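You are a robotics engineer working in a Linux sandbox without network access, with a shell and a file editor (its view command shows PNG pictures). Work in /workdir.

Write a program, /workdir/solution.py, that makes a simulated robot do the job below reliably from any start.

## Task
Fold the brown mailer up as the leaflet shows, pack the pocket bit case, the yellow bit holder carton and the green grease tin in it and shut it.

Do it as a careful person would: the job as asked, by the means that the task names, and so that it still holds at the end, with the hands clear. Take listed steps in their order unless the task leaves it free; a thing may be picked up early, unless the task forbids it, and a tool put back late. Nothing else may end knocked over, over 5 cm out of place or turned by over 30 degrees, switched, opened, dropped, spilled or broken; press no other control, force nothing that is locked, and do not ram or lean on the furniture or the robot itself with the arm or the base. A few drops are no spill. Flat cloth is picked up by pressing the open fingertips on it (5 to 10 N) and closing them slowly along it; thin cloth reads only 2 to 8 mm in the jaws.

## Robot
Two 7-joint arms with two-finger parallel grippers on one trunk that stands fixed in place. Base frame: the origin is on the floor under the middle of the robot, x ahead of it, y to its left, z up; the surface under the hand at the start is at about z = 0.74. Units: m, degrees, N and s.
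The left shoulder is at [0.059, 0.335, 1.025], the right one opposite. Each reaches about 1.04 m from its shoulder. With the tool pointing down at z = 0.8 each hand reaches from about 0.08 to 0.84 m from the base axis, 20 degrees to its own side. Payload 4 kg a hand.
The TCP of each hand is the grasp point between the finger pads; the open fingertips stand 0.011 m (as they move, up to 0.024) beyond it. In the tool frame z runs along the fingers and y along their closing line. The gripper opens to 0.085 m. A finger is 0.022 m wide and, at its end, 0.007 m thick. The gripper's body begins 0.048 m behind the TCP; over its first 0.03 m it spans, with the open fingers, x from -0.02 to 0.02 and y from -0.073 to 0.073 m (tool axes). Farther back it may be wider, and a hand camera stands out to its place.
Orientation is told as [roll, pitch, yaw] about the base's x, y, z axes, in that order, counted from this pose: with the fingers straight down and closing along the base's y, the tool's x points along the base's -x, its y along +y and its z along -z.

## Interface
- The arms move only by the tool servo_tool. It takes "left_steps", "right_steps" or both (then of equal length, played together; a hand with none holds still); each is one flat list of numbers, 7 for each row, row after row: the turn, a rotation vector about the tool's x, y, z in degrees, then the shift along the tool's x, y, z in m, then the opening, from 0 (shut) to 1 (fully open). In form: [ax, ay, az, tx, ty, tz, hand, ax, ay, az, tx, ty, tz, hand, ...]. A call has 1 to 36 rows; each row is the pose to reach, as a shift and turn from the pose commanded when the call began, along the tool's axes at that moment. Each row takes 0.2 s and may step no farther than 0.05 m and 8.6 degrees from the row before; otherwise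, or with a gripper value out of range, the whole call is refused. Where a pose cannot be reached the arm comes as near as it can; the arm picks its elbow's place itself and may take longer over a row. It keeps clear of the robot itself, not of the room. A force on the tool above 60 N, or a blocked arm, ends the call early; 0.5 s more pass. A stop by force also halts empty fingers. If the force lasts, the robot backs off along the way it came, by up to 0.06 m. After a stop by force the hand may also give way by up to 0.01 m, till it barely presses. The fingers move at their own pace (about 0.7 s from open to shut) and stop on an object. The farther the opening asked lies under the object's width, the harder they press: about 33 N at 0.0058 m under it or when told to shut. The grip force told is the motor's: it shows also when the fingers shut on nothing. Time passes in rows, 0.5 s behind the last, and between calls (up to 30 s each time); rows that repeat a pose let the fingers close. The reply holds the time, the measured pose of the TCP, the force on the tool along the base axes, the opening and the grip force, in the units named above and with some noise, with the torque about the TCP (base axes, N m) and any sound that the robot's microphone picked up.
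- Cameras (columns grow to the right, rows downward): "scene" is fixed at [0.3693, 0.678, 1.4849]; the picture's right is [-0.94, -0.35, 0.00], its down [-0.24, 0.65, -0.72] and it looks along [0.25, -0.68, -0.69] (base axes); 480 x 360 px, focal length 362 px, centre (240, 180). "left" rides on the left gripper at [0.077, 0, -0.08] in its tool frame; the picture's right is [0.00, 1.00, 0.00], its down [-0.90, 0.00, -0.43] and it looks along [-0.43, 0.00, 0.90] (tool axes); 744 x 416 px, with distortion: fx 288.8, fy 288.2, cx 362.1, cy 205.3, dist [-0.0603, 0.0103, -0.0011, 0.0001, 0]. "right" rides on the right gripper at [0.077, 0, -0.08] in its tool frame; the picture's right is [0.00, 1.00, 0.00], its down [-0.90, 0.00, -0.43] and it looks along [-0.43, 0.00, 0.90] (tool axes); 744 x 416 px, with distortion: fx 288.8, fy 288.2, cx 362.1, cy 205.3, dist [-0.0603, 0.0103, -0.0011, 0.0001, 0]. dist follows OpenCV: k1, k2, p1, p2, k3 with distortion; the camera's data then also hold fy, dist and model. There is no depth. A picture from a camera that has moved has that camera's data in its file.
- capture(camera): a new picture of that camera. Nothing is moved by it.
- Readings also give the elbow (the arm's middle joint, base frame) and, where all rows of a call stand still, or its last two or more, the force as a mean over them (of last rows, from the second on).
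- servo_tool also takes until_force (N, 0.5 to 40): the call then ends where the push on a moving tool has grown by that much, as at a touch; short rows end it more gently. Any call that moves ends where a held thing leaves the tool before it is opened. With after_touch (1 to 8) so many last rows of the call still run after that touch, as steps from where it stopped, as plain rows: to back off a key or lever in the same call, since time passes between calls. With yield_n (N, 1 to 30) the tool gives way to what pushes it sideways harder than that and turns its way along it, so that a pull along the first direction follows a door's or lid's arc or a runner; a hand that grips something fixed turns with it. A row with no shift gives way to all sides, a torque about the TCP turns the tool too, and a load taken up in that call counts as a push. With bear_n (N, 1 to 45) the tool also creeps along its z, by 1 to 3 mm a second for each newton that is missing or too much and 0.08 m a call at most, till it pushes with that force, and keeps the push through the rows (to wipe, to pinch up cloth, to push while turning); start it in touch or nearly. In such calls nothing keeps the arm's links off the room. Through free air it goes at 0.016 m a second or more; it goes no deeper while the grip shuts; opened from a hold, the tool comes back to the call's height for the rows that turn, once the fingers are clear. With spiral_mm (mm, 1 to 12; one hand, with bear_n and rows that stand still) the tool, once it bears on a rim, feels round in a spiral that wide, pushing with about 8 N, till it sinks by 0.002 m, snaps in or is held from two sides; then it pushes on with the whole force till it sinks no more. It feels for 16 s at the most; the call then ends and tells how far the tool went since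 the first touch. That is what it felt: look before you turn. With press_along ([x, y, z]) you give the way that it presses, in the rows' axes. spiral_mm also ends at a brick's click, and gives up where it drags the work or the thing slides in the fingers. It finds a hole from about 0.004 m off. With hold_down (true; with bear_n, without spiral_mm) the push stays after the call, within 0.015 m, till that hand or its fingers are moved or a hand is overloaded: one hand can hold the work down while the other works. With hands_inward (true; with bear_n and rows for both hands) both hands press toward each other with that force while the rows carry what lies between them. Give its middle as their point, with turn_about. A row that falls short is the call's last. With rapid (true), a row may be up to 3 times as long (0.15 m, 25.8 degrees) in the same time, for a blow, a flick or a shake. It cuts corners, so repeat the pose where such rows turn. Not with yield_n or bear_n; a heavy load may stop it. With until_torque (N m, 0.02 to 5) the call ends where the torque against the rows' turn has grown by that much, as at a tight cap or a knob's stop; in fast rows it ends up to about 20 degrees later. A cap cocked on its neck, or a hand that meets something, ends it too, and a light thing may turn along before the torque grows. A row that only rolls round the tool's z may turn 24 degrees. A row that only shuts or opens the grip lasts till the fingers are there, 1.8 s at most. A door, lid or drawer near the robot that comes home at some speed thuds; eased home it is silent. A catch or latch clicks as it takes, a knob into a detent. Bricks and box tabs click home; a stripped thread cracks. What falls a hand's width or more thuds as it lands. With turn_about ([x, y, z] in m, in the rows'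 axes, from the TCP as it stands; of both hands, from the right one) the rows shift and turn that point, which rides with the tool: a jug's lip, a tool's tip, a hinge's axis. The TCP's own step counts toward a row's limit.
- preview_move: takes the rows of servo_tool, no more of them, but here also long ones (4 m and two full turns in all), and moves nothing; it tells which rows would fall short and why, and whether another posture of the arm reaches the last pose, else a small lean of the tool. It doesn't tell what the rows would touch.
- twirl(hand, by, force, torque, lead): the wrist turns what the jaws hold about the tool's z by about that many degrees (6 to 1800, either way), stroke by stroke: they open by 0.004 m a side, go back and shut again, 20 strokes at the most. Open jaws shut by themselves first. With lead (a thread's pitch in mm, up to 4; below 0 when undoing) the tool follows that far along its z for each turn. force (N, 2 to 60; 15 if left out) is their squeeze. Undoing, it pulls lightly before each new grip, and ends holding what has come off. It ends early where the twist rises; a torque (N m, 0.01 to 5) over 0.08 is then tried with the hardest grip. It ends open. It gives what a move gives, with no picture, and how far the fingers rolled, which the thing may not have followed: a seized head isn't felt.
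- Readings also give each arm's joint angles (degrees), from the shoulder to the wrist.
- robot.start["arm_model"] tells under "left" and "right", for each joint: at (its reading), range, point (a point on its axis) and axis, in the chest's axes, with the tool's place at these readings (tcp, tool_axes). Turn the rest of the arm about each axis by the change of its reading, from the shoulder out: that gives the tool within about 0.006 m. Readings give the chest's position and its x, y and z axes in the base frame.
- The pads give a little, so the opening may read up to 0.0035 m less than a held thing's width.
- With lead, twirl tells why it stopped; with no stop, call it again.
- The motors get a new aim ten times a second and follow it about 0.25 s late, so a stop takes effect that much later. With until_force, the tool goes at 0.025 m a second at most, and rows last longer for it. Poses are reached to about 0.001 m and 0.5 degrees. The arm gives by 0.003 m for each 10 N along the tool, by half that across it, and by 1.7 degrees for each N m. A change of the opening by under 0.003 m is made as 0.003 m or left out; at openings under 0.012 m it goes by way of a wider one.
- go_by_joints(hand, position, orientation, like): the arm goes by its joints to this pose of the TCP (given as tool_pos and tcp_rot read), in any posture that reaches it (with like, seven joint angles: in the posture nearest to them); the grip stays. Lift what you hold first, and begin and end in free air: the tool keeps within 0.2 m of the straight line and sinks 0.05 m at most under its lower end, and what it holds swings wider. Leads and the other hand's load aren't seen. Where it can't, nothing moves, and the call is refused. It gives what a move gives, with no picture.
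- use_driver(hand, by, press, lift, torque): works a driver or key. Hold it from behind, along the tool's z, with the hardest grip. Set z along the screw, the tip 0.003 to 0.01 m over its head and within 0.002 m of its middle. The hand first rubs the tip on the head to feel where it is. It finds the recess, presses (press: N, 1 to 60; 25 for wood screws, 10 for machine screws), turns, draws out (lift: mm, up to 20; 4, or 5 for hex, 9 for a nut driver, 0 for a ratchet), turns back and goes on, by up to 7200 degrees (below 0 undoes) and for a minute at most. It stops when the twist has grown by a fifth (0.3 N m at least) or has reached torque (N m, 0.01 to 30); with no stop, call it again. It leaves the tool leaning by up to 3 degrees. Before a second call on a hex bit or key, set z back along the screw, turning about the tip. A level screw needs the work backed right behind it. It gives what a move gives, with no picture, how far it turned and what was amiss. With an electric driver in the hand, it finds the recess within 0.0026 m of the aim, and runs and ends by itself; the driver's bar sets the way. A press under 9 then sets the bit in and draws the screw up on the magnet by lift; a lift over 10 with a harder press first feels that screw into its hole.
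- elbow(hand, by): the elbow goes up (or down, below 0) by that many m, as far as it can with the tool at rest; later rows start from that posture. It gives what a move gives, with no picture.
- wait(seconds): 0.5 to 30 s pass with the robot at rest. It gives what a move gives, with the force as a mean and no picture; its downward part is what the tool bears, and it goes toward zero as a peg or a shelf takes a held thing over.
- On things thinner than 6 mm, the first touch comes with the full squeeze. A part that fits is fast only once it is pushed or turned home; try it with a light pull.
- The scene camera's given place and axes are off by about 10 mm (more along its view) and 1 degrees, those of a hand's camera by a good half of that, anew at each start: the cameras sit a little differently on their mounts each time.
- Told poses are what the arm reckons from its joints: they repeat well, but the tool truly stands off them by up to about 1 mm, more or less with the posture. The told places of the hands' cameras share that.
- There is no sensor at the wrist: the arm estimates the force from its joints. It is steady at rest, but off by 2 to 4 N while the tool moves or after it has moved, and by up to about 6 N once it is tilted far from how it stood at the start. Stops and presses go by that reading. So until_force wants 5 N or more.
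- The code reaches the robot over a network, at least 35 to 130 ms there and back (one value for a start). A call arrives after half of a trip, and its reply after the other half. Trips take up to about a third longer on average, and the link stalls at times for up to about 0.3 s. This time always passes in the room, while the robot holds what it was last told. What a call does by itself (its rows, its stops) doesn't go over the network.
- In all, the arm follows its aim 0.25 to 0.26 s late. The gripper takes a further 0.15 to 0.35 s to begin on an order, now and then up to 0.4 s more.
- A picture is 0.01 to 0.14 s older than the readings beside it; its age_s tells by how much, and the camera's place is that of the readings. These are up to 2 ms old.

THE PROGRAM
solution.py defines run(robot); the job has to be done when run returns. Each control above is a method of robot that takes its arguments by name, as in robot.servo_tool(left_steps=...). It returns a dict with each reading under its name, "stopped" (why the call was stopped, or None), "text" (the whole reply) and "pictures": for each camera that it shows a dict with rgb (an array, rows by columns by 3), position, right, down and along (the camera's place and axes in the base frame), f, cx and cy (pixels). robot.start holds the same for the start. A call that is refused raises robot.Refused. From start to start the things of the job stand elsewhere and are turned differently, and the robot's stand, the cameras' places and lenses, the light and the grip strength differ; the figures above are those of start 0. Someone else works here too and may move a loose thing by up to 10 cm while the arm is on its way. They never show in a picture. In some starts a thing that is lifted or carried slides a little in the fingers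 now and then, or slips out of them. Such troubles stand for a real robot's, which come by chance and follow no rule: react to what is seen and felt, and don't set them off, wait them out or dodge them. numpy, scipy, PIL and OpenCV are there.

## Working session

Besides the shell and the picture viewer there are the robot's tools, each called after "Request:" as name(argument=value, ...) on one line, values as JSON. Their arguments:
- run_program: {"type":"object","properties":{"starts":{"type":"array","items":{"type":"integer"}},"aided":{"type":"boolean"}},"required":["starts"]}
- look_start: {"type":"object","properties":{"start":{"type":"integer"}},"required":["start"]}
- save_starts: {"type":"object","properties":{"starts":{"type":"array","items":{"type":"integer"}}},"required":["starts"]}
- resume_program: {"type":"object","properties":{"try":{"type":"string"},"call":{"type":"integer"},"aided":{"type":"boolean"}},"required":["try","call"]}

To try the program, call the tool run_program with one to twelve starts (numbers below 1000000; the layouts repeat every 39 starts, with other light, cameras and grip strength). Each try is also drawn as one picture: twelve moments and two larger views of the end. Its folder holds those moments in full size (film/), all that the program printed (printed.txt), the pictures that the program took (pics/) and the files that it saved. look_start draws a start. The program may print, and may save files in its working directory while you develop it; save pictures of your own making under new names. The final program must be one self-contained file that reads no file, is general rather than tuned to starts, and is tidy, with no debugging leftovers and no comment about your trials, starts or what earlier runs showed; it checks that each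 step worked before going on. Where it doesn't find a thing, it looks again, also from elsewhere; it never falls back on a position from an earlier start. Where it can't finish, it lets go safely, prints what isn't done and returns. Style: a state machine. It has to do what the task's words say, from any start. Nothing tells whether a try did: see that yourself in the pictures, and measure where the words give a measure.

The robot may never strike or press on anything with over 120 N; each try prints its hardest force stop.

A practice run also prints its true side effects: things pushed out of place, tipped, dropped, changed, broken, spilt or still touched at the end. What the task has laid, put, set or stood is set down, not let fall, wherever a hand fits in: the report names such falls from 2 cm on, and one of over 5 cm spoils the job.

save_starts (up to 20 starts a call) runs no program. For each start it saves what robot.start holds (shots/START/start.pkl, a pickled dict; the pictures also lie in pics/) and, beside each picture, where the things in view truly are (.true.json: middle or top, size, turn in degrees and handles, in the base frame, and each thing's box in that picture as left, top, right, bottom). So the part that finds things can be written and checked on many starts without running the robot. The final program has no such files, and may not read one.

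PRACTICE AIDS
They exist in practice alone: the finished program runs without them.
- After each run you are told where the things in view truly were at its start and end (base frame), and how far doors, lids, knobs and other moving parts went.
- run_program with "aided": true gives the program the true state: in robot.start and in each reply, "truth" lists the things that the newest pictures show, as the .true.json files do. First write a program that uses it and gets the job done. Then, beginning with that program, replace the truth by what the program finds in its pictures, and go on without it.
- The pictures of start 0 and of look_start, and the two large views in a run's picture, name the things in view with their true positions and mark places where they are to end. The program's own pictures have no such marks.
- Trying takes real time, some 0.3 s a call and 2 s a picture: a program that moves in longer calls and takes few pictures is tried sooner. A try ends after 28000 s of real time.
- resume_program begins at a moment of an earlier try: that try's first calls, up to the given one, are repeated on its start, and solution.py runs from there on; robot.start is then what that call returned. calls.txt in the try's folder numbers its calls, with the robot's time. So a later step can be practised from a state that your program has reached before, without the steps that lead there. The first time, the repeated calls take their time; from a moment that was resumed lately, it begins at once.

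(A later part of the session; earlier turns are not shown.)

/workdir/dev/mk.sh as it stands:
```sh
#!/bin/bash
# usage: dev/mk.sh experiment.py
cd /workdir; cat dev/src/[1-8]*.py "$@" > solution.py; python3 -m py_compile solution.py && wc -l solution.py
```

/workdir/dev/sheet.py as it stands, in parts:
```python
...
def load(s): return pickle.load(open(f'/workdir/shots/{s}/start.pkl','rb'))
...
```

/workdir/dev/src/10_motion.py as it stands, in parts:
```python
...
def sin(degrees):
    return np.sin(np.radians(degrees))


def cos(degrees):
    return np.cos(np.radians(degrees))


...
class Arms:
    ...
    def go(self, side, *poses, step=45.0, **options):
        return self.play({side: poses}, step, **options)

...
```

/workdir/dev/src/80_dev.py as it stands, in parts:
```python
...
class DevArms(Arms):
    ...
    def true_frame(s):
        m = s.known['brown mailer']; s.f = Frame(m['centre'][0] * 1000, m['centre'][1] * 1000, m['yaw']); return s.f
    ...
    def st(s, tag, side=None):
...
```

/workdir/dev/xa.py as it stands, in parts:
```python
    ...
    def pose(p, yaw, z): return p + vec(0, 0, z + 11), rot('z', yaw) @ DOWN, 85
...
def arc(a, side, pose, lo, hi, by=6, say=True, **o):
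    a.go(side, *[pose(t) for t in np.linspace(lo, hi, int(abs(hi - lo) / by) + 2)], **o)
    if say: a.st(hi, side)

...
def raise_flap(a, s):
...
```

```bash
cd /workdir; cat dev/xa.py; cat dev/x3.py; ls runs; ls dev view
```

```text
def park(side): return vec(450, -side * 380, 990), rot('z', -side * 45) @ DOWN, 0

def slide(a, side, shift):
    a.go(side, a.shifted(side, shift), step=12, bear_n=15, press_along=a.downward(side))

def drag(a, now, goal, at=40):
    turn = (goal.yaw - now.yaw + 180) % 360 - 180
    p0, p1 = now.point(0, at, 0), goal.point(0, at, 0)
    p1 = p1 + (p1 - p0) * (0.08 + 3 / np.linalg.norm(p1 - p0))
    def pose(p, yaw, z): return p + vec(0, 0, z + 11), rot('z', yaw) @ DOWN, 85
    a.go(RIGHT, pose(p0, -45 - turn / 2, 60), pose(p0, -45 - turn / 2, 6))
    a.go(RIGHT, *[a.aim[RIGHT]] * 3, bear_n=15)
    z = a.aim[RIGHT][0][2] - TABLE - 11
    a.go(RIGHT, pose(p1, -45 + turn / 2, z), step=12, bear_n=15)
    a.lift(RIGHT, 40)

def lid_pose(f, th, x=58):
    h = 11 * abs(cos(th)) + 13 * abs(sin(th)) + 1.4
    return f.pose(LEFT, (x, 51.5 + 178 * cos(th) + h * sin(th), 1.4 + 178 * sin(th) - h * cos(th)), 0, out=72, turn=90, swing=np.interp(th, [70, 140], [0, 25]))

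def front_pose(f, th, x=65):
    t = 30
    d, n = vec(-cos(th), sin(th)), vec(-sin(th), -cos(th))
    q = vec(-51.5, 1.4) + 57.5 * d + 1.4 * n - np.interp(th, [0, 35], [28, 12]) * (vec(-sin(t), cos(t)) if th < 90 - t else d)
    return f.pose(LEFT, (x, *q), 0, back=-t, spot=(-11, 0))

def arc(a, side, pose, lo, hi, by=6, say=True, **o):
    a.go(side, *[pose(t) for t in np.linspace(lo, hi, int(abs(hi - lo) / by) + 2)], **o)
    if say: a.st(hi, side)

def walls(a):
    f = a.true_frame(); edge = true_edge(f)
    a.go(LEFT, park(LEFT))
    goal = Frame(edge + 38, 0, -90)
    for k in range(4):
        drag(a, f, goal); f = a.true_frame(); print('drag', f.x - goal.x, f.y, f.yaw)
        if np.hypot(f.x - goal.x, f.y - goal.y) < 6 and abs(f.yaw + 90) < 2.5: break
    P = f.pose; lever = 91 + edge - f.x
    a.play({LEFT: [P(LEFT, (160, 220, 100), 0, out=72, turn=90)], RIGHT: [P(RIGHT, (0, -102, 40), 85), P(RIGHT, (0, -102, 6), 85)]})
    a.go(RIGHT, P(RIGHT, (0, -102, 3 - lever * 0.42), 85), step=5); a.st('seesaw', RIGHT)
    a.go(LEFT, lid_pose(f, 19, 130), lid_pose(f, 19))
    a.go(RIGHT, P(RIGHT, (0, -102, 0), 85), step=5); a.go(RIGHT, P(RIGHT, (0, -102, 50), 85))
    hold = lambda z: P(RIGHT, (-10, -15, z), 85, back=-15, spot=(11, 0))
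    a.go(RIGHT, hold(50), hold(20)); a.go(RIGHT, hold(4), step=5); a.press(RIGHT, 30); a.st('hold', RIGHT)
    f = a.true_frame(); P = f.pose; lid = lambda t: lid_pose(f, t)
    arc(a, LEFT, lid, 20, 102); arc(a, LEFT, lid, 102, 32); a.go(LEFT, lid_pose(f, 32, 140))
    slide(a, RIGHT, vec(edge + 88 - f.x, 0, 0)); a.lift(RIGHT, 70); a.st('slid'); f = a.true_frame(); P = f.pose; print('edge', f.x - edge)
    a.play({RIGHT: [P(RIGHT, (180, 0, 70), 80, out=35, turn=90, spot=(-11, 0)), P(RIGHT, (180, 5, 7), 80, out=35, turn=90, spot=(-11, 0))], LEFT: [lid_pose(f, 30, 140), lid_pose(f, 30)]}); a.press(RIGHT, 40)
    f = a.true_frame(); P = f.pose
    arc(a, LEFT, lid, 30, 146); a.wait(9)
    arc(a, LEFT, lid, 146, 62); a.go(LEFT, lid_pose(f, 62, 170))
    a.lift(RIGHT, 80); f = a.true_frame(); P = f.pose
    hold = lambda z: P(RIGHT, (45, 16, z), 85, back=-10, spot=(11, 0))
    a.play({RIGHT: [P(RIGHT, (160, -20, 80), 85, back=-10), hold(60), hold(7)], LEFT: [P(LEFT, (230, 0, 150), 0, out=20, turn=45), P(LEFT, (140, -120, 100), 0, back=-10)]})
    a.press(RIGHT, 40); f = a.true_frame(); P = f.pose
    p0 = front_pose(f, 0); away = f.axes @ vec(0, -10, 0)
    a.go(LEFT, (p0[0] + away * 2 + vec(0, 0, 70), p0[1], 0), (p0[0] + away * 2, p0[1], 0), (p0[0] + away, p0[1], 0))
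    front = lambda t: front_pose(f, t)
    arc(a, LEFT, front, 0, 143, step=8); a.wait(9); arc(a, LEFT, front, 143, 65, step=15)
    a.go(LEFT, a.shifted(LEFT, vec(0, 0, 70)), park(LEFT))
    slide(a, RIGHT, vec(max(505, edge + 90) - f.x, 0, 0)); a.lift(RIGHT, 90); a.st('walls done', RIGHT)

def wall_grip(f, s, gap, rise=0, lean=4):
    return f.pose(s, (45 + rise * 0.5, -51.5 - (20 + rise) * sin(lean), 1.4 + (20 + rise) * cos(lean)), gap, out=35, back=-lean, turn=90)

def take_wall(a, s):
    f = a.true_frame()
    a.go(s, wall_grip(f, s, 40, 90), wall_grip(f, s, 40)); a.go(s, *[wall_grip(f, s, 0)] * 4); a.press(s, 10); a.st('gripped', s)

def leave_wall(a, s):
    a.grip(s, 40); a.go(s, a.shifted(s, vec(0, -s * 45, 90))); a.sync(s)

def ear_pose(f, s, end, phi, rho=36, lean=6):
    h = 1.4 + 11 * abs(cos(phi)) + 4 * abs(sin(phi))
    x, inward = 95 + rho * cos(phi) + h * sin(phi), rho * sin(phi) - h * cos(phi)
    return f.pose(s, (x, end * (51.5 + 20 * sin(lean) - inward), 19), 0, out=45, swing=np.interp(phi, [90, 150], [0, -15]) * (end > 0))

def ears(a, s, top=150):
    for end in (1, -1):
        f = a.true_frame(); ear = lambda t: ear_pose(f, s, end, t)
        a.go(s, f.pose(s, (190, end * 20, 90), 0, out=45), f.pose(s, (190, end * 80, 40), 0, out=45), ear(-22))
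        arc(a, s, ear, -22, 90, by=10); arc(a, s, ear, 90, top, by=10); a.wait(2); arc(a, s, ear, top, 55, by=12)
        a.go(s, a.shifted(s, vec(0, -s * 50, 50)))

def raise_flap(a, s):
    f = a.true_frame()
    pad = lambda x, z, out=12: f.pose(s, (x, -24, z), 85, out=out, spot=(0, 42.5))
    def up(t):
        r = np.interp(t, [0, 12, 25, 40, 55, 90], [115.5, 113.5, 109, 101, 94, 88])
        return pad(98.3 + r * cos(t), r * sin(t) - 0.5, np.interp(t, [5, 40, 90], [12, 35, 15]))
    a.go(s, pad(227, 50), pad(227, 8))
    a.go(s, pad(226, -0.5), *[up(t) for t in (0, 2, 4, 6, 9, 12, 16, 20, 25, 30, 35, 40, 45, 50, 55)], step=6); a.st('up', s)
    arc(a, s, up, 55, 92)
    a.go(s, up(60), pad(185, 70, 30), pad(225, 80, 30)); a.st('let go', s)

def roll(a, s):
    f = a.true_frame()
    inner = lambda x, z, gap: f.pose(s, (x, -4, z), gap, out=46, spot=(0, -gap / 2))
    outer = lambda z, gap, out: f.pose(s, (101, -4, z), gap, out=out, spot=(0, gap / 2))
    a.go(s, f.pose(s, (290, -4, 90), 0, out=30)); a.go(s, inner(240, 50, 0), inner(195, 45, 0))
    a.go(s, inner(175, 58, 20), inner(150, 76, 48), inner(120, 88, 48), inner(97, 90, 48), step=12); a.st('upright', s)
    a.go(s, inner(78, 85, 48), outer(42, 48, 46), step=6); a.st('lean', s)
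    a.go(s, outer(36, 48, 30), step=5); a.st('level', s)
    a.go(s, outer(30, 44, 20), outer(24, 36, 10), step=3); a.st('down', s)
    a.go(s, *[outer(24, g, (g - 24) / 1.2 * (g > 24)) for g in (32, 28, 24, 20, 16, 13)]); a.st('near', s)
    a.go(s, *[f.pose(s, (94.9, -4, 24), 0)] * 4); a.st('pinch', s)
    a.grip(s, 30); a.go(s, a.shifted(s, vec(0, 0, 70))); a.st('rolled', s)

def run(robot):
    a = DevArms(robot)
    raise_flap(a, RIGHT); roll(a, RIGHT); a.cap('scene'); a.cap('left'); a.cap('right')
003_start0
004_start0
005_start22
006_start1
007_start22
008_start31
009_start22
010_start22
011_start22
012_start22
013_start22
014_start22
015_start22
016_start22
017_start22
018_start22
019_start22
020_start0
020_start22
020_start25
021_start22
021_start25
022_start22
023_start22
dev:
base.py
cam.py
kin.py
layouts.json
layouts.py
mk.sh
mont.py
sheet.py
src
x1.py
x2.py
x3.py
xa.py

view:
layouts.png
leaflet.png
m.png
ortho0.png
ortho1.png
scene_0.png
scene_12.png
scene_24.png
scene_36.png
```

View /workdir/view/leaflet.png

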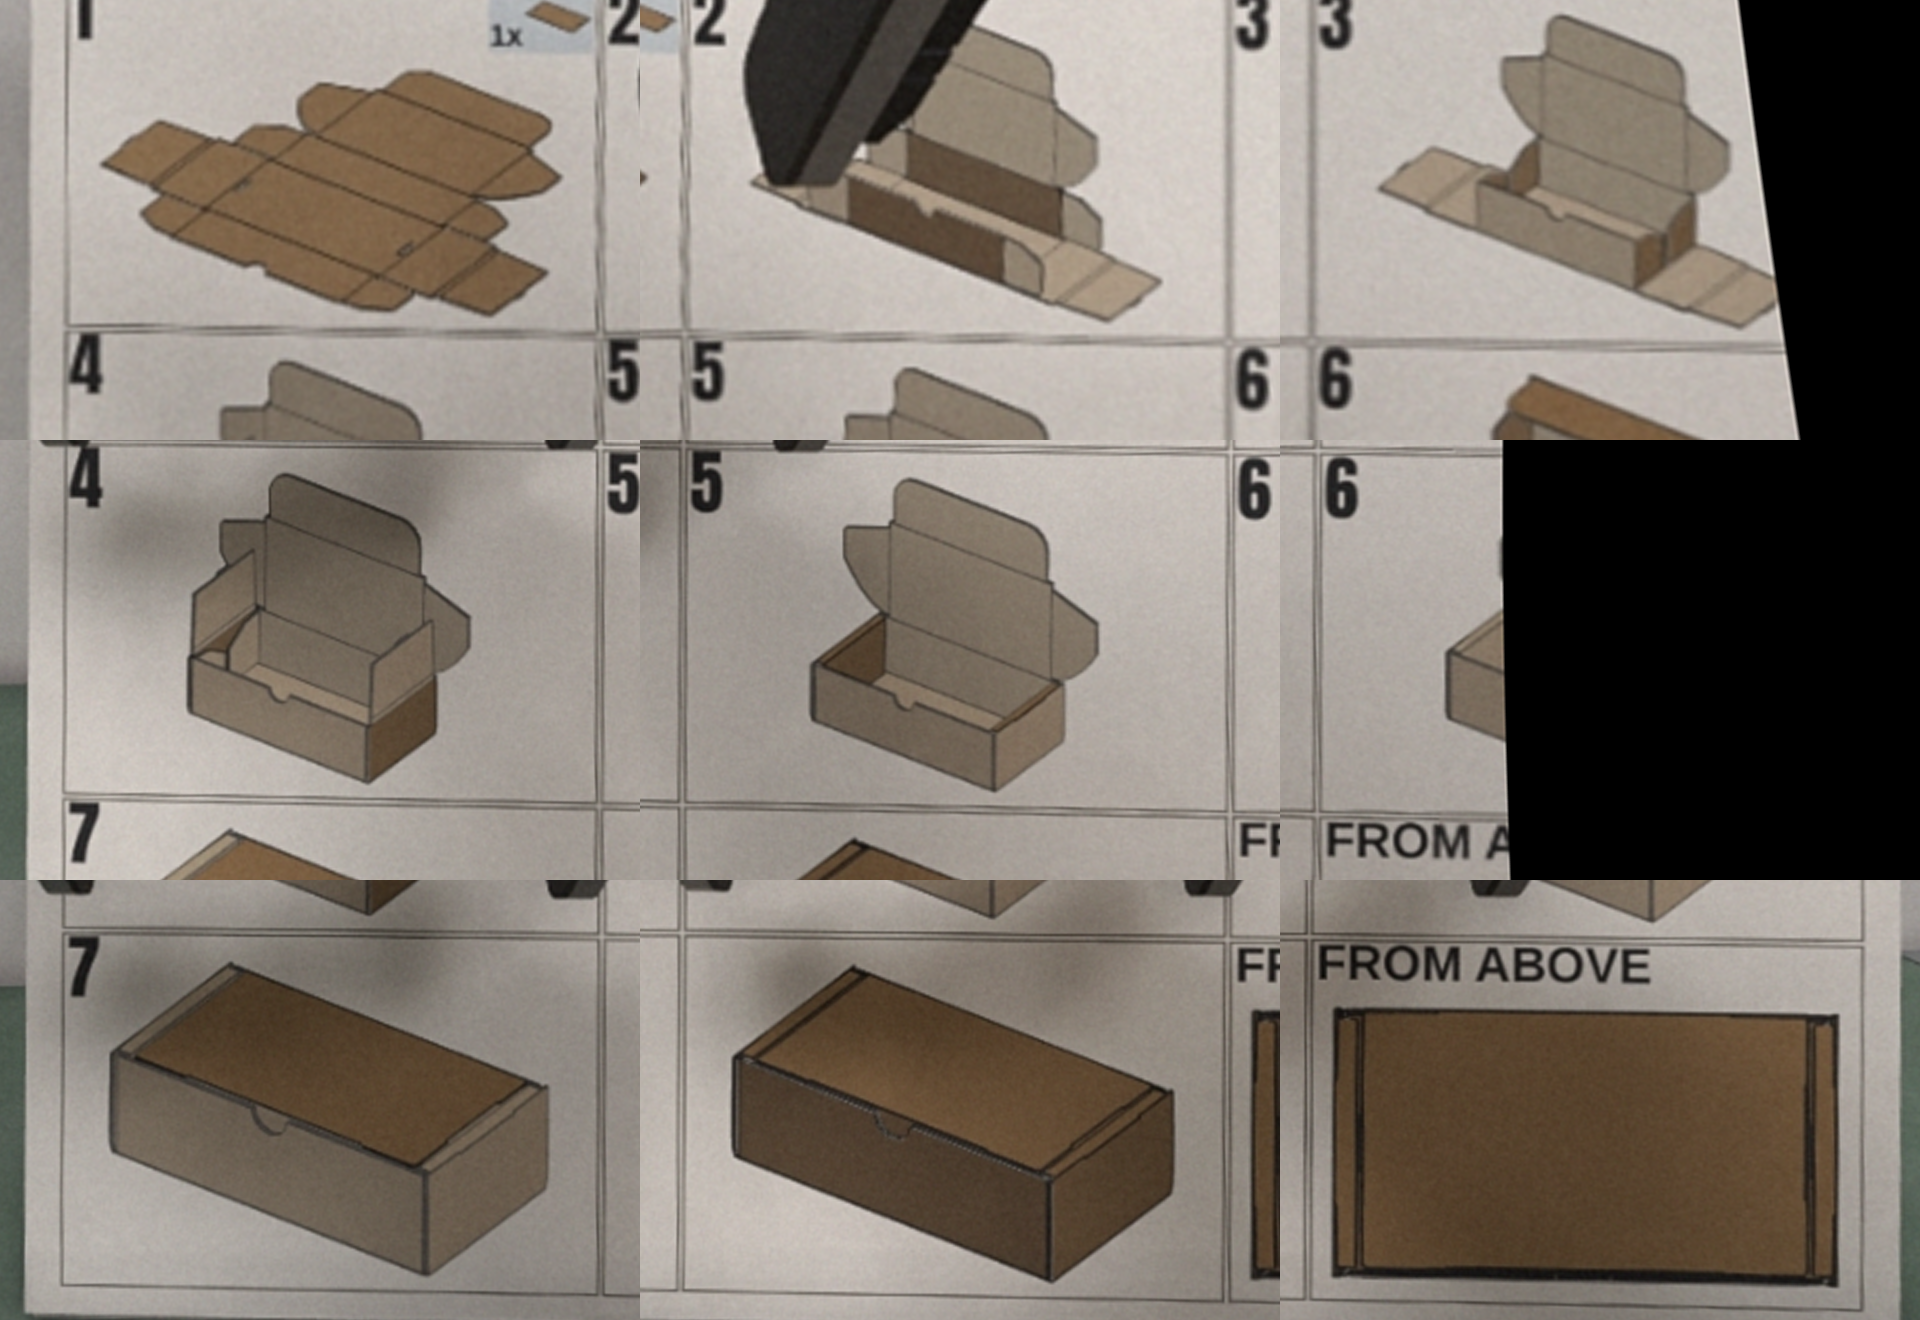

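```bash
cd /workdir; cat runs/022_start22/printed.txt; echo; cat runs/023_start22/printed.txt; ls runs/022_start22/ runs/022_start22/film runs/022_start22/pics
```

```text
[0] edge t=189 r tip [177 -24  9] g85 F[ 8 -0 5] m=[0 0 2] 0 0 | F=86 B=72 lfe=82 lbe=76 rfe=83 rbe=78
[1] up t=193 r tip [167 -23 49] g85 F[14 1 5] m=[-3 -0 2] 0 0 | F=86 B=72 lfe=79 lbe=76 rfe=83 rbe=78 rt=14 ri=18
[2] up t=195 r tip [139 -24 83] g85 F[6 3 0] m=[-2 1 2] 0 0 | F=86 B~72 lfe=78 lbe=76 rfe=83 rbe=78 ro=13 rt=11 ri=49
[3] 60 t=196 r tip [108 -25 101] g85 F[4 3 0] m=[-2 -0 2] 0 0 | F=86 B~72 lfe=78 lbe=76 rfe=83 rbe=78 ro=36 rt=11 ri=49
[4] 88 t=198 r tip [ 61 -25 104] g85 F[3 2 2] m=[-1 -0 2] 0 0 | F=86 B~72 lfe=78 lbe=76 rfe=85 rbe=79 ro=64 rt=11 ri=50
[5] let go t=201 r tip [190 -24 101] g85 F[ 2 2 -1] m=[-1 -0 2] 0 0 | F=86 B=72 lfe=74 lbe=76 rfe=83 rbe=78 ro=31 ri=25

[0] up t=194 r tip [116 -24 97] g85 F[ 2 1 -1] m=[0 0 2] 0 0 | F=86 B=71 lfe=80 lbe=76 rfe=83 rbe=78 rt=10
[1] 92 t=196 r tip [ 55 -24 99] g85 F[0 2 0] m=[0 0 2] 0 0 | F=86 B=71 lfe=80 lbe=76 rfe=83 rbe=78 rt=10
[2] let go t=198 r tip [190 -24 101] g85 F[ 2 0 -0] m=[0 0 2] 0 0 | F=86 B=71 lfe=80 lbe=76 rfe=83 rbe=78 rt=10
[3] upright t=204 r tip [114 -5 73] g48 F[ 3 2 -0] m=[0 0 2] 0 0 | F=86 B=71 lfe=80 lbe=76 rfe=83 rbe=78 rt=10
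[4] lean t=206 r tip [85 -4 59] g48 F[3 1 1] m=[0 0 2] 0 0 | F=86 B=71 lfe=80 lbe=76 rfe=83 rbe=78 rt=10
[5] level t=207 r tip [81 -4 47] g48 F[4 2 2] m=[0 0 2] 0 0 | F=86 B=71 lfe=80 lbe=76 rfe=83 rbe=78 rt=10
[6] down t=210 r tip [85 -5 27] g36 F[2 2 1] m=[0 0 2] 0 0 | F=86 B=71 lfe=80 lbe=76 rfe=83 rbe=78 rt=10
[7] near t=212 r tip [96 -4 24] g13 F[ 0 -0 -0] m=[0 0 2] 0 0 | F=86 B=71 lfe=80 lbe=76 rfe=83 rbe=78 rt=10
[8] pinch t=214 r tip [95 -4 24] g3 F[-1 -0 0] m=[0 0 2] 0 0 | F=86 B=71 lfe=80 lbe=76 rfe=89 rbe=78 rt=10
[9] rolled t=216 r tip [96 -4 95] g30 F[ 0 -0 -1] m=[0 0 2] 0 0 | F=86 B=71 lfe=80 lbe=76 rfe=83 rbe=78 rt=10
runs/022_start22/:
calls.txt
film
film.png
log.pkl
printed.txt
solution.py

runs/022_start22/film:
00_0s.png
01_12s.png
02_32s.png
03_45s.png
04_62s.png
05_80s.png
06_96s.png
07_118s.png
08_135s.png
09_150s.png
10_181s.png
11_201s.pngls: cannot access 'runs/022_start22/pics': No such file or directory
```

View /workdir/runs/022_start22/film.png

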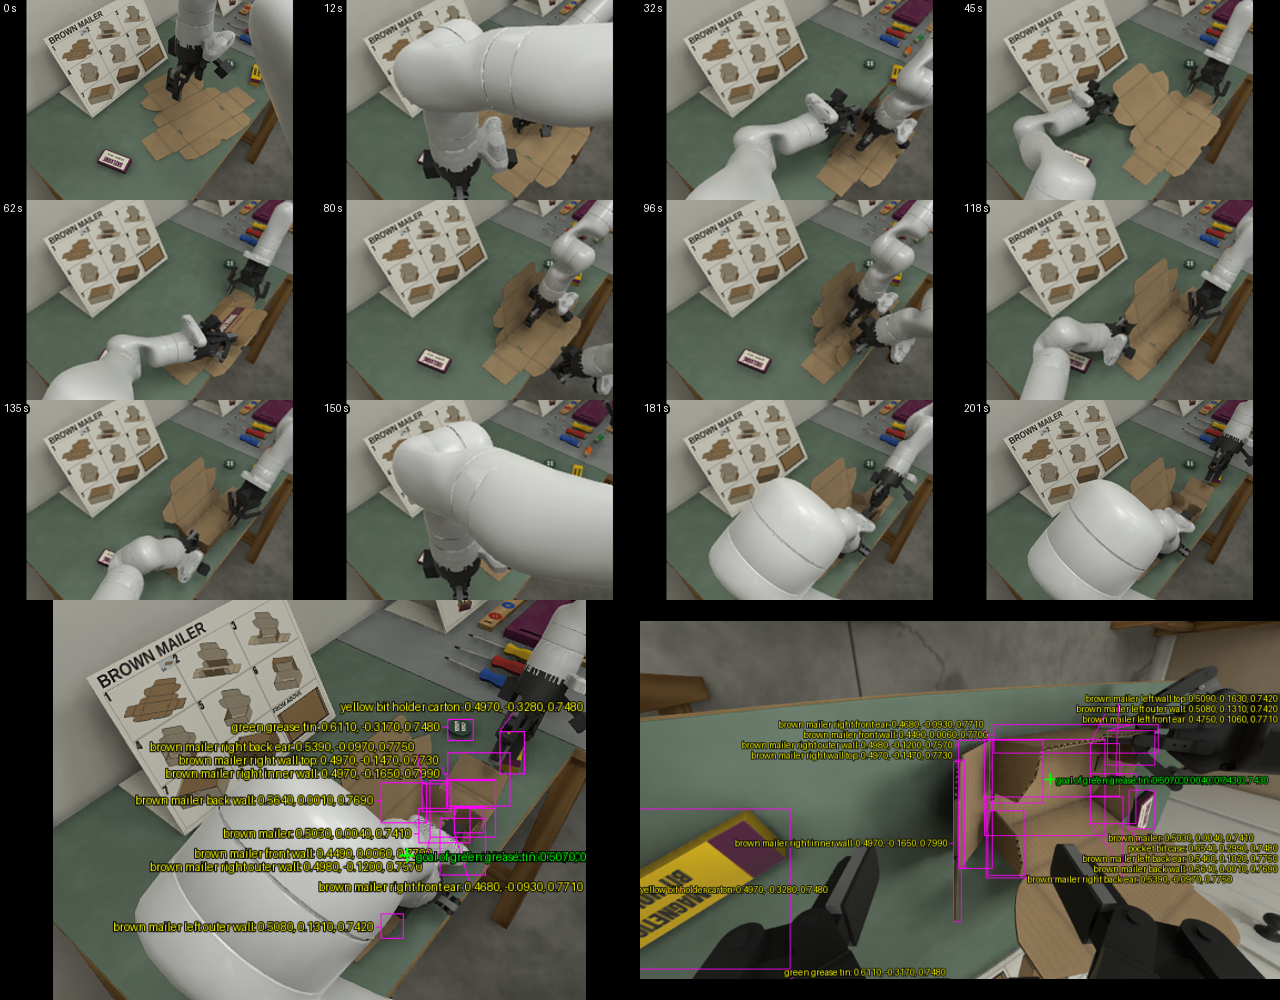

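```bash
cd /workdir; sed -n '/def raise_flap/,$p' runs/022_start22/solution.py; python3 -c "
import pickle
l=pickle.load(open('runs/022_start22/log.pkl','rb'))
for k,v in l[-1]['known'].items(): print(k, v)
" | cut -c1-420
```

```text
def raise_flap(a, s):
    f = a.true_frame()
    pad = lambda x, z, out=12: f.pose(s, (x, -24, z), 85, out=out, spot=(0, 42.5))
    a.go(s, pad(227, 50), pad(227, 8))
    a.go(s, pad(226, -0.5), pad(214, -0.5), step=4); a.st('edge', s)
    a.go(s, pad(212, 10), pad(207, 20, 16), pad(198, 30, 24), step=3); a.st('up', s)
    a.go(s, pad(185, 42, 32), pad(170, 56, 40), step=6); a.st('up', s)
    up = lambda t: pad(98.3 + 91 * cos(t), 1.4 + 91 * sin(t), np.interp(t, [40, 88], [40, 15]))
    arc(a, s, up, 38, 60); arc(a, s, up, 60, 88); a.wait(1)
    a.go(s, up(60), pad(185, 70, 30), pad(225, 80, 30)); a.st('let go', s)

def run(robot):
    a = DevArms(robot)
    raise_flap(a, RIGHT)
brown mailer {'name': 'brown mailer', 'centre': [0.503, 0.004, 0.742], 'size': [0.196, 0.103, 0.003], 'yaw': -92.0, 'tilt': 0, 'foot_top_z': [0.74, 0.743]}
pocket bit case {'name': 'pocket bit case', 'centre': [0.654, 0.299, 0.748], 'size': [0.096, 0.048, 0.017], 'yaw': 17.0, 'tilt': 0, 'foot_top_z': [0.74, 0.757]}
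brown mailer inside {'name': 'brown mailer inside', 'top': [0.507, 0.004, 0.743], 'size': [0.152, 0.076], 'yaw': -92.0}
yellow bit holder carton {'name': 'yellow bit holder carton', 'centre': [0.497, -0.328, 0.748], 'size': [0.11, 0.036, 0.016], 'yaw': -71.0, 'tilt': 0, 'foot_top_z': [0.74, 0.756]}
green grease tin {'name': 'green grease tin', 'centre': [0.611, -0.317, 0.748], 'size': [0.051, 0.051, 0.016], 'yaw': -60.0, 'tilt': 0, 'foot_top_z': [0.74, 0.756]}
brown mailer left front ear {'name': 'brown mailer left front ear', 'centre': [0.475, 0.106, 0.771], 'handles': [[0.492, 0.11, 0.768]], 'moves': 'turns', 'axis': [0.08, 0.0, -1.0], 'pivot': [0.453, 0.101, 0.771], 'now': 74.3, 'shut_open': [90.0, 0.0]}
brown mailer front wall {'name': 'brown mailer front wall', 'centre': [0.449, 0.006, 0.77], 'moves': 'turns', 'axis': [0.04, 1.0, 0.0], 'pivot': [0.452, 0.006, 0.742], 'now': 85.5, 'shut_open': [90.0, 0.0]}
brown mailer right inner wall {'name': 'brown mailer right inner wall', 'centre': [0.497, -0.165, 0.799], 'handles': [[0.496, -0.177, 0.817]], 'moves': 'turns', 'axis': [-1.0, 0.04, 0.0], 'pivot': [0.497, -0.15, 0.775], 'now': 24.6, 'shut_open': [90.0, 0.0]}
brown mailer left outer wall {'name': 'brown mailer left outer wall', 'centre': [0.508, 0.131, 0.742], 'moves': 'turns', 'axis': [1.0, -0.04, 0.0], 'pivot': [0.507, 0.102, 0.741], 'now': 0.2, 'shut_open': [90.0, 0.0]}
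brown mailer right wall top {'name': 'brown mailer right wall top', 'centre': [0.497, -0.147, 0.774], 'moves': 'turns', 'axis': [-1.0, 0.04, 0.0], 'pivot': [0.497, -0.144, 0.772], 'now': 1.3, 'shut_open': [90.0, 0.0]}
brown mailer left back ear {'name': 'brown mailer left back ear', 'centre': [0.546, 0.102, 0.775], 'handles': [[0.53, 0.107, 0.776]], 'moves': 'turns', 'axis': [0.32, -0.01, 0.95], 'pivot': [0.567, 0.096, 0.77], 'now': 76.4, 'shut_open': [90.0, 0.0]}
brown mailer right front ear {'name': 'brown mailer right front ear', 'centre': [0.468, -0.093, 0.771], 'handles': [[0.485, -0.095, 0.769]], 'moves': 'turns', 'axis': [-0.08, 0.0, 1.0], 'pivot': [0.446, -0.089, 0.771], 'now': 83.0, 'shut_open': [90.0, 0.0]}
brown mailer right outer wall {'name': 'brown mailer right outer wall', 'centre': [0.498, -0.12, 0.757], 'moves': 'turns', 'axis': [-1.0, 0.04, 0.0], 'pivot': [0.499, -0.095, 0.742], 'now': 31.0, 'shut_open': [90.0, 0.0]}
brown mailer left wall top {'name': 'brown mailer left wall top', 'centre': [0.509, 0.163, 0.742], 'moves': 'turns', 'axis': [1.0, -0.04, 0.0], 'pivot': [0.509, 0.16, 0.742], 'now': -0.0, 'shut_open': [90.0, 0.0]}
brown mailer right back ear {'name': 'brown mailer right back ear', 'centre': [0.539, -0.097, 0.775], 'handles': [[0.522, -0.1, 0.777]], 'moves': 'turns', 'axis': [-0.32, 0.01, -0.95], 'pivot': [0.56, -0.093, 0.77], 'now': 77.6, 'shut_open': [90.0, 0.0]}
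brown mailer back wall {'name': 'brown mailer back wall', 'centre': [0.564, 0.001, 0.769], 'moves': 'turns', 'axis': [-0.04, -1.0, 0.0], 'pivot': [0.554, 0.002, 0.742], 'now': 71.5, 'shut_open': [90.0, 0.0]}
brown mailer right lid wing {'name': 'brown mailer right lid wing', 'centre': [0.585, -0.107, 0.844], 'handles': [[0.587, -0.127, 0.854]], 'moves': 'turns', 'axis': [-0.31, 0.01, -0.95], 'pivot': [0.585, -0.086, 0.842], 'now': 0.0, 'shut_open': [90.0, 0.0]}
```

```bash
cd /workdir; python3 - <<'E'
s=open('dev/xa.py').read()
i=s.index('def raise_flap'); j=s.index('def roll')
s=s[:i]+'''def raise_flap(a, s):
    f = a.true_frame()
    pad = lambda x, z, out=12: f.pose(s, (x, -24, z), 85, out=out, spot=(0, 42.5))
    a.go(s, pad(227, 50), pad(227, 8))
    a.go(s, pad(226, -0.5), pad(214, -0.5), pad(212, 10), pad(207, 20, 16), pad(199, 30, 24), step=3.5)
    a.go(s, pad(187, 42, 32), pad(170, 56, 40), step=6); a.st('up', s)
    up = lambda t: pad(98.3 + 91 * cos(t), 1.4 + 91 * sin(t), np.interp(t, [40, 88], [40, 15]))
    arc(a, s, up, 38, 88)
    a.go(s, up(60), pad(185, 70, 30), pad(225, 80, 30)); a.st('let go', s)

'''+s[j:]
open('dev/xa.py','w').write(s)
E
dev/mk.sh dev/xa.py dev/x3.py
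```

```text
291 solution.py
```

Request:
resume_program(try="021_start22", call=77, aided=true)

```text
start 22: the program ran to its end; ended at 217 s after 18 calls; force stops 0; side effects: mailer front is still touched; picture: runs/024_start22/film.png
truly, at the start (base frame, m): brown mailer middle [0.541, -0.007, 0.741], turned -106.0 degrees; pocket bit case middle [0.654, 0.299, 0.748], turned 17.0 degrees; brown mailer inside top [0.545, -0.008, 0.743], turned -106.0 degrees; yellow bit holder carton middle [0.497, -0.328, 0.748], turned -71.0 degrees; green grease tin middle [0.611, -0.317, 0.748], turned -60.0 degrees; brown mailer left front ear middle [0.497, 0.127, 0.741], turned to -0.0 degrees (shut 90.0, open 0.0); brown mailer left outer wall middle [0.576, 0.115, 0.741], turned to -0.0 degrees (shut 90.0, open 0.0); brown mailer left wall top middle [0.585, 0.146, 0.741], turned to -0.0 degrees (shut 90.0, open 0.0); brown mailer left inner wall middle [0.593, 0.177, 0.741], turned to -0.0 degrees (shut 90.0, open 0.0); brown mailer left back ear middle [0.649, 0.084, 0.741], turned to 0.0 degrees (shut 90.0, open 0.0); brown mailer front wall middle [0.464, 0.015, 0.741], turned to 0.0 degrees (shut 90.0, open 0.0); brown mailer back wall middle [0.619, -0.029, 0.741], turned to -0.0 degrees (shut 90.0, open 0.0); brown mailer left lid wing middle [0.724, 0.053, 0.741], turned to 0.0 degrees (shut 90.0, open 0.0); brown mailer right inner wall middle [0.489, -0.191, 0.741], turned to -0.0 degrees (shut 90.0, open 0.0); brown mailer right wall top middle [0.497, -0.161, 0.741], turned to -0.0 degrees (shut 90.0, open 0.0); brown mailer lid middle [0.694, -0.051, 0.741], turned to -0.0 degrees (shut 90.0, open 0.0)
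truly, at the end (base frame, m): brown mailer middle [0.503, 0.002, 0.742], turned -92.0 degrees; pocket bit case middle [0.654, 0.299, 0.748], turned 17.0 degrees; brown mailer inside top [0.507, 0.002, 0.743], turned -92.0 degrees; yellow bit holder carton middle [0.497, -0.328, 0.748], turned -71.0 degrees; green grease tin middle [0.611, -0.317, 0.748], turned -60.0 degrees; brown mailer left front ear middle [0.474, 0.105, 0.771], turned to 72.9 degrees (shut 90.0, open 0.0); brown mailer right inner wall middle [0.498, -0.112, 0.81], turned to 71.0 degrees (shut 90.0, open 0.0); brown mailer front wall middle [0.449, 0.004, 0.77], turned to 85.5 degrees (shut 90.0, open 0.0); brown mailer right wall top middle [0.497, -0.134, 0.79], turned to 21.1 degrees (shut 90.0, open 0.0); brown mailer right lid wing middle [0.583, -0.109, 0.845], turned to 0.0 degrees (shut 90.0, open 0.0); brown mailer right front ear middle [0.467, -0.094, 0.771], turned to 83.0 degrees (shut 90.0, open 0.0); brown mailer left outer wall middle [0.508, 0.13, 0.742], turned to 0.2 degrees (shut 90.0, open 0.0); brown mailer right back ear middle [0.538, -0.099, 0.775], turned to 77.6 degrees (shut 90.0, open 0.0); brown mailer right outer wall middle [0.498, -0.114, 0.764], turned to 50.9 degrees (shut 90.0, open 0.0); brown mailer left back ear middle [0.546, 0.101, 0.774], turned to 76.4 degrees (shut 90.0, open 0.0); brown mailer left wall top middle [0.509, 0.162, 0.742], turned to -0.0 degrees (shut 90.0, open 0.0)
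truly, parts that move: brown mailer left front ear turns from 90 (shut) to 0 (open) degrees: -0 at the start, -0 to 82.5 on the way, 72.9 at the end; brown mailer left outer wall turns from 90 (shut) to 0 (open) degrees: -0 at the start, -0 to 0.2 on the way, 0.2 at the end; brown mailer left wall top turns from 90 (shut) to 0 (open) degrees: -0 at the start, -0 to -0 on the way, -0 at the end; brown mailer left inner wall turns from 90 (shut) to 0 (open) degrees: -0 at the start, -0 to -0 on the way, -0 at the end; brown mailer left back ear turns from 90 (shut) to 0 (open) degrees: 0 at the start, 0 to 76.4 on the way, 76.4 at the end; brown mailer front wall turns from 90 (shut) to 0 (open) degrees: 0 at the start, 0 to 85.8 on the way, 85.5 at the end; brown mailer back wall turns from 90 (shut) to 0 (open) degrees: -0 at the start, -0 to 72.1 on the way, 72.1 at the end; brown mailer left lid wing turns from 90 (shut) to 0 (open) degrees: 0 at the start, 0 to 0.3 on the way, 0.3 at the end
[0] up t=194 r tip [139 -24 84] g85 F[ 5 1 -1] m=[-3 -0 1] 0 0 | F=86 B=72 lfe=78 lbe=76 rfe=83 rbe=78 ro=10 rt=11 ri=53
[1] 88 t=197 r tip [ 62 -24 104] g85 F[3 2 1] m=[-1 -0 1] 0 0 | F=86 B=72 lfe=78 lbe=76 rfe=85 rbe=78 ro=60 rt=12 ri=55
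[2] let go t=199 r tip [188 -24 101] g85 F[2 3 0] m=[0 0 2] 0 0 | F=86 B=72 lfe=77 lbe=76 rfe=83 rbe=78 ro=26 ri=28
[3] upright t=205 r tip [115 -5 72] g48 F[ 2 1 -1] m=[-1 -0 2] 0 0 | F=86 B=72 lfe=77 lbe=76 rfe=88 rbe=84 ro=77 rt=6 ri=39
[4] lean t=207 r tip [87 -5 59] g49 F[4 3 1] m=[-1 -0 2] 0 0 | F=86 B=72 lfe=77 lbe=76 rfe=90 rbe=90 ro=90 rt=13 ri=56
[5] level t=208 r tip [81 -5 48] g49 F[2 1 2] m=[-1 -0 2] 0 0 | F=86 B=72 lfe=77 lbe=76 rfe=89 rbe=89 ro=90 rt=14 ri=86
[6] down t=210 r tip [84 -5 28] g36 F[1 1 2] m=[-1 -0 1] 0 0 | F=86 B=72 lfe=76 lbe=76 rfe=90 rbe=90 ro=90 rt=12 ri=128
[7] near t=211 r tip [90 -5 25] g22 F[-8 1 2] m=[1 0 1] 0 0 | F=86 B=72 lfe=74 lbe=76 rfe=90 rbe=90 ro=90 rt=34 ri=125
[8] pinch t=213 r tip [93 -5 25] g15 F[-3 -1 2] m=[1 0 1] 0 0 | F=86 B=72 lfe=74 lbe=76 rfe=90 rbe=90 ro=90 rt=46 ri=124
[9] rolled t=216 r tip [95 -4 94] g30 F[ 2 -0 -1] m=[1 0 1] 0 0 | F=86 B=72 lfe=73 lbe=76 rfe=83 rbe=78 ro=51 rt=21 ri=71
```

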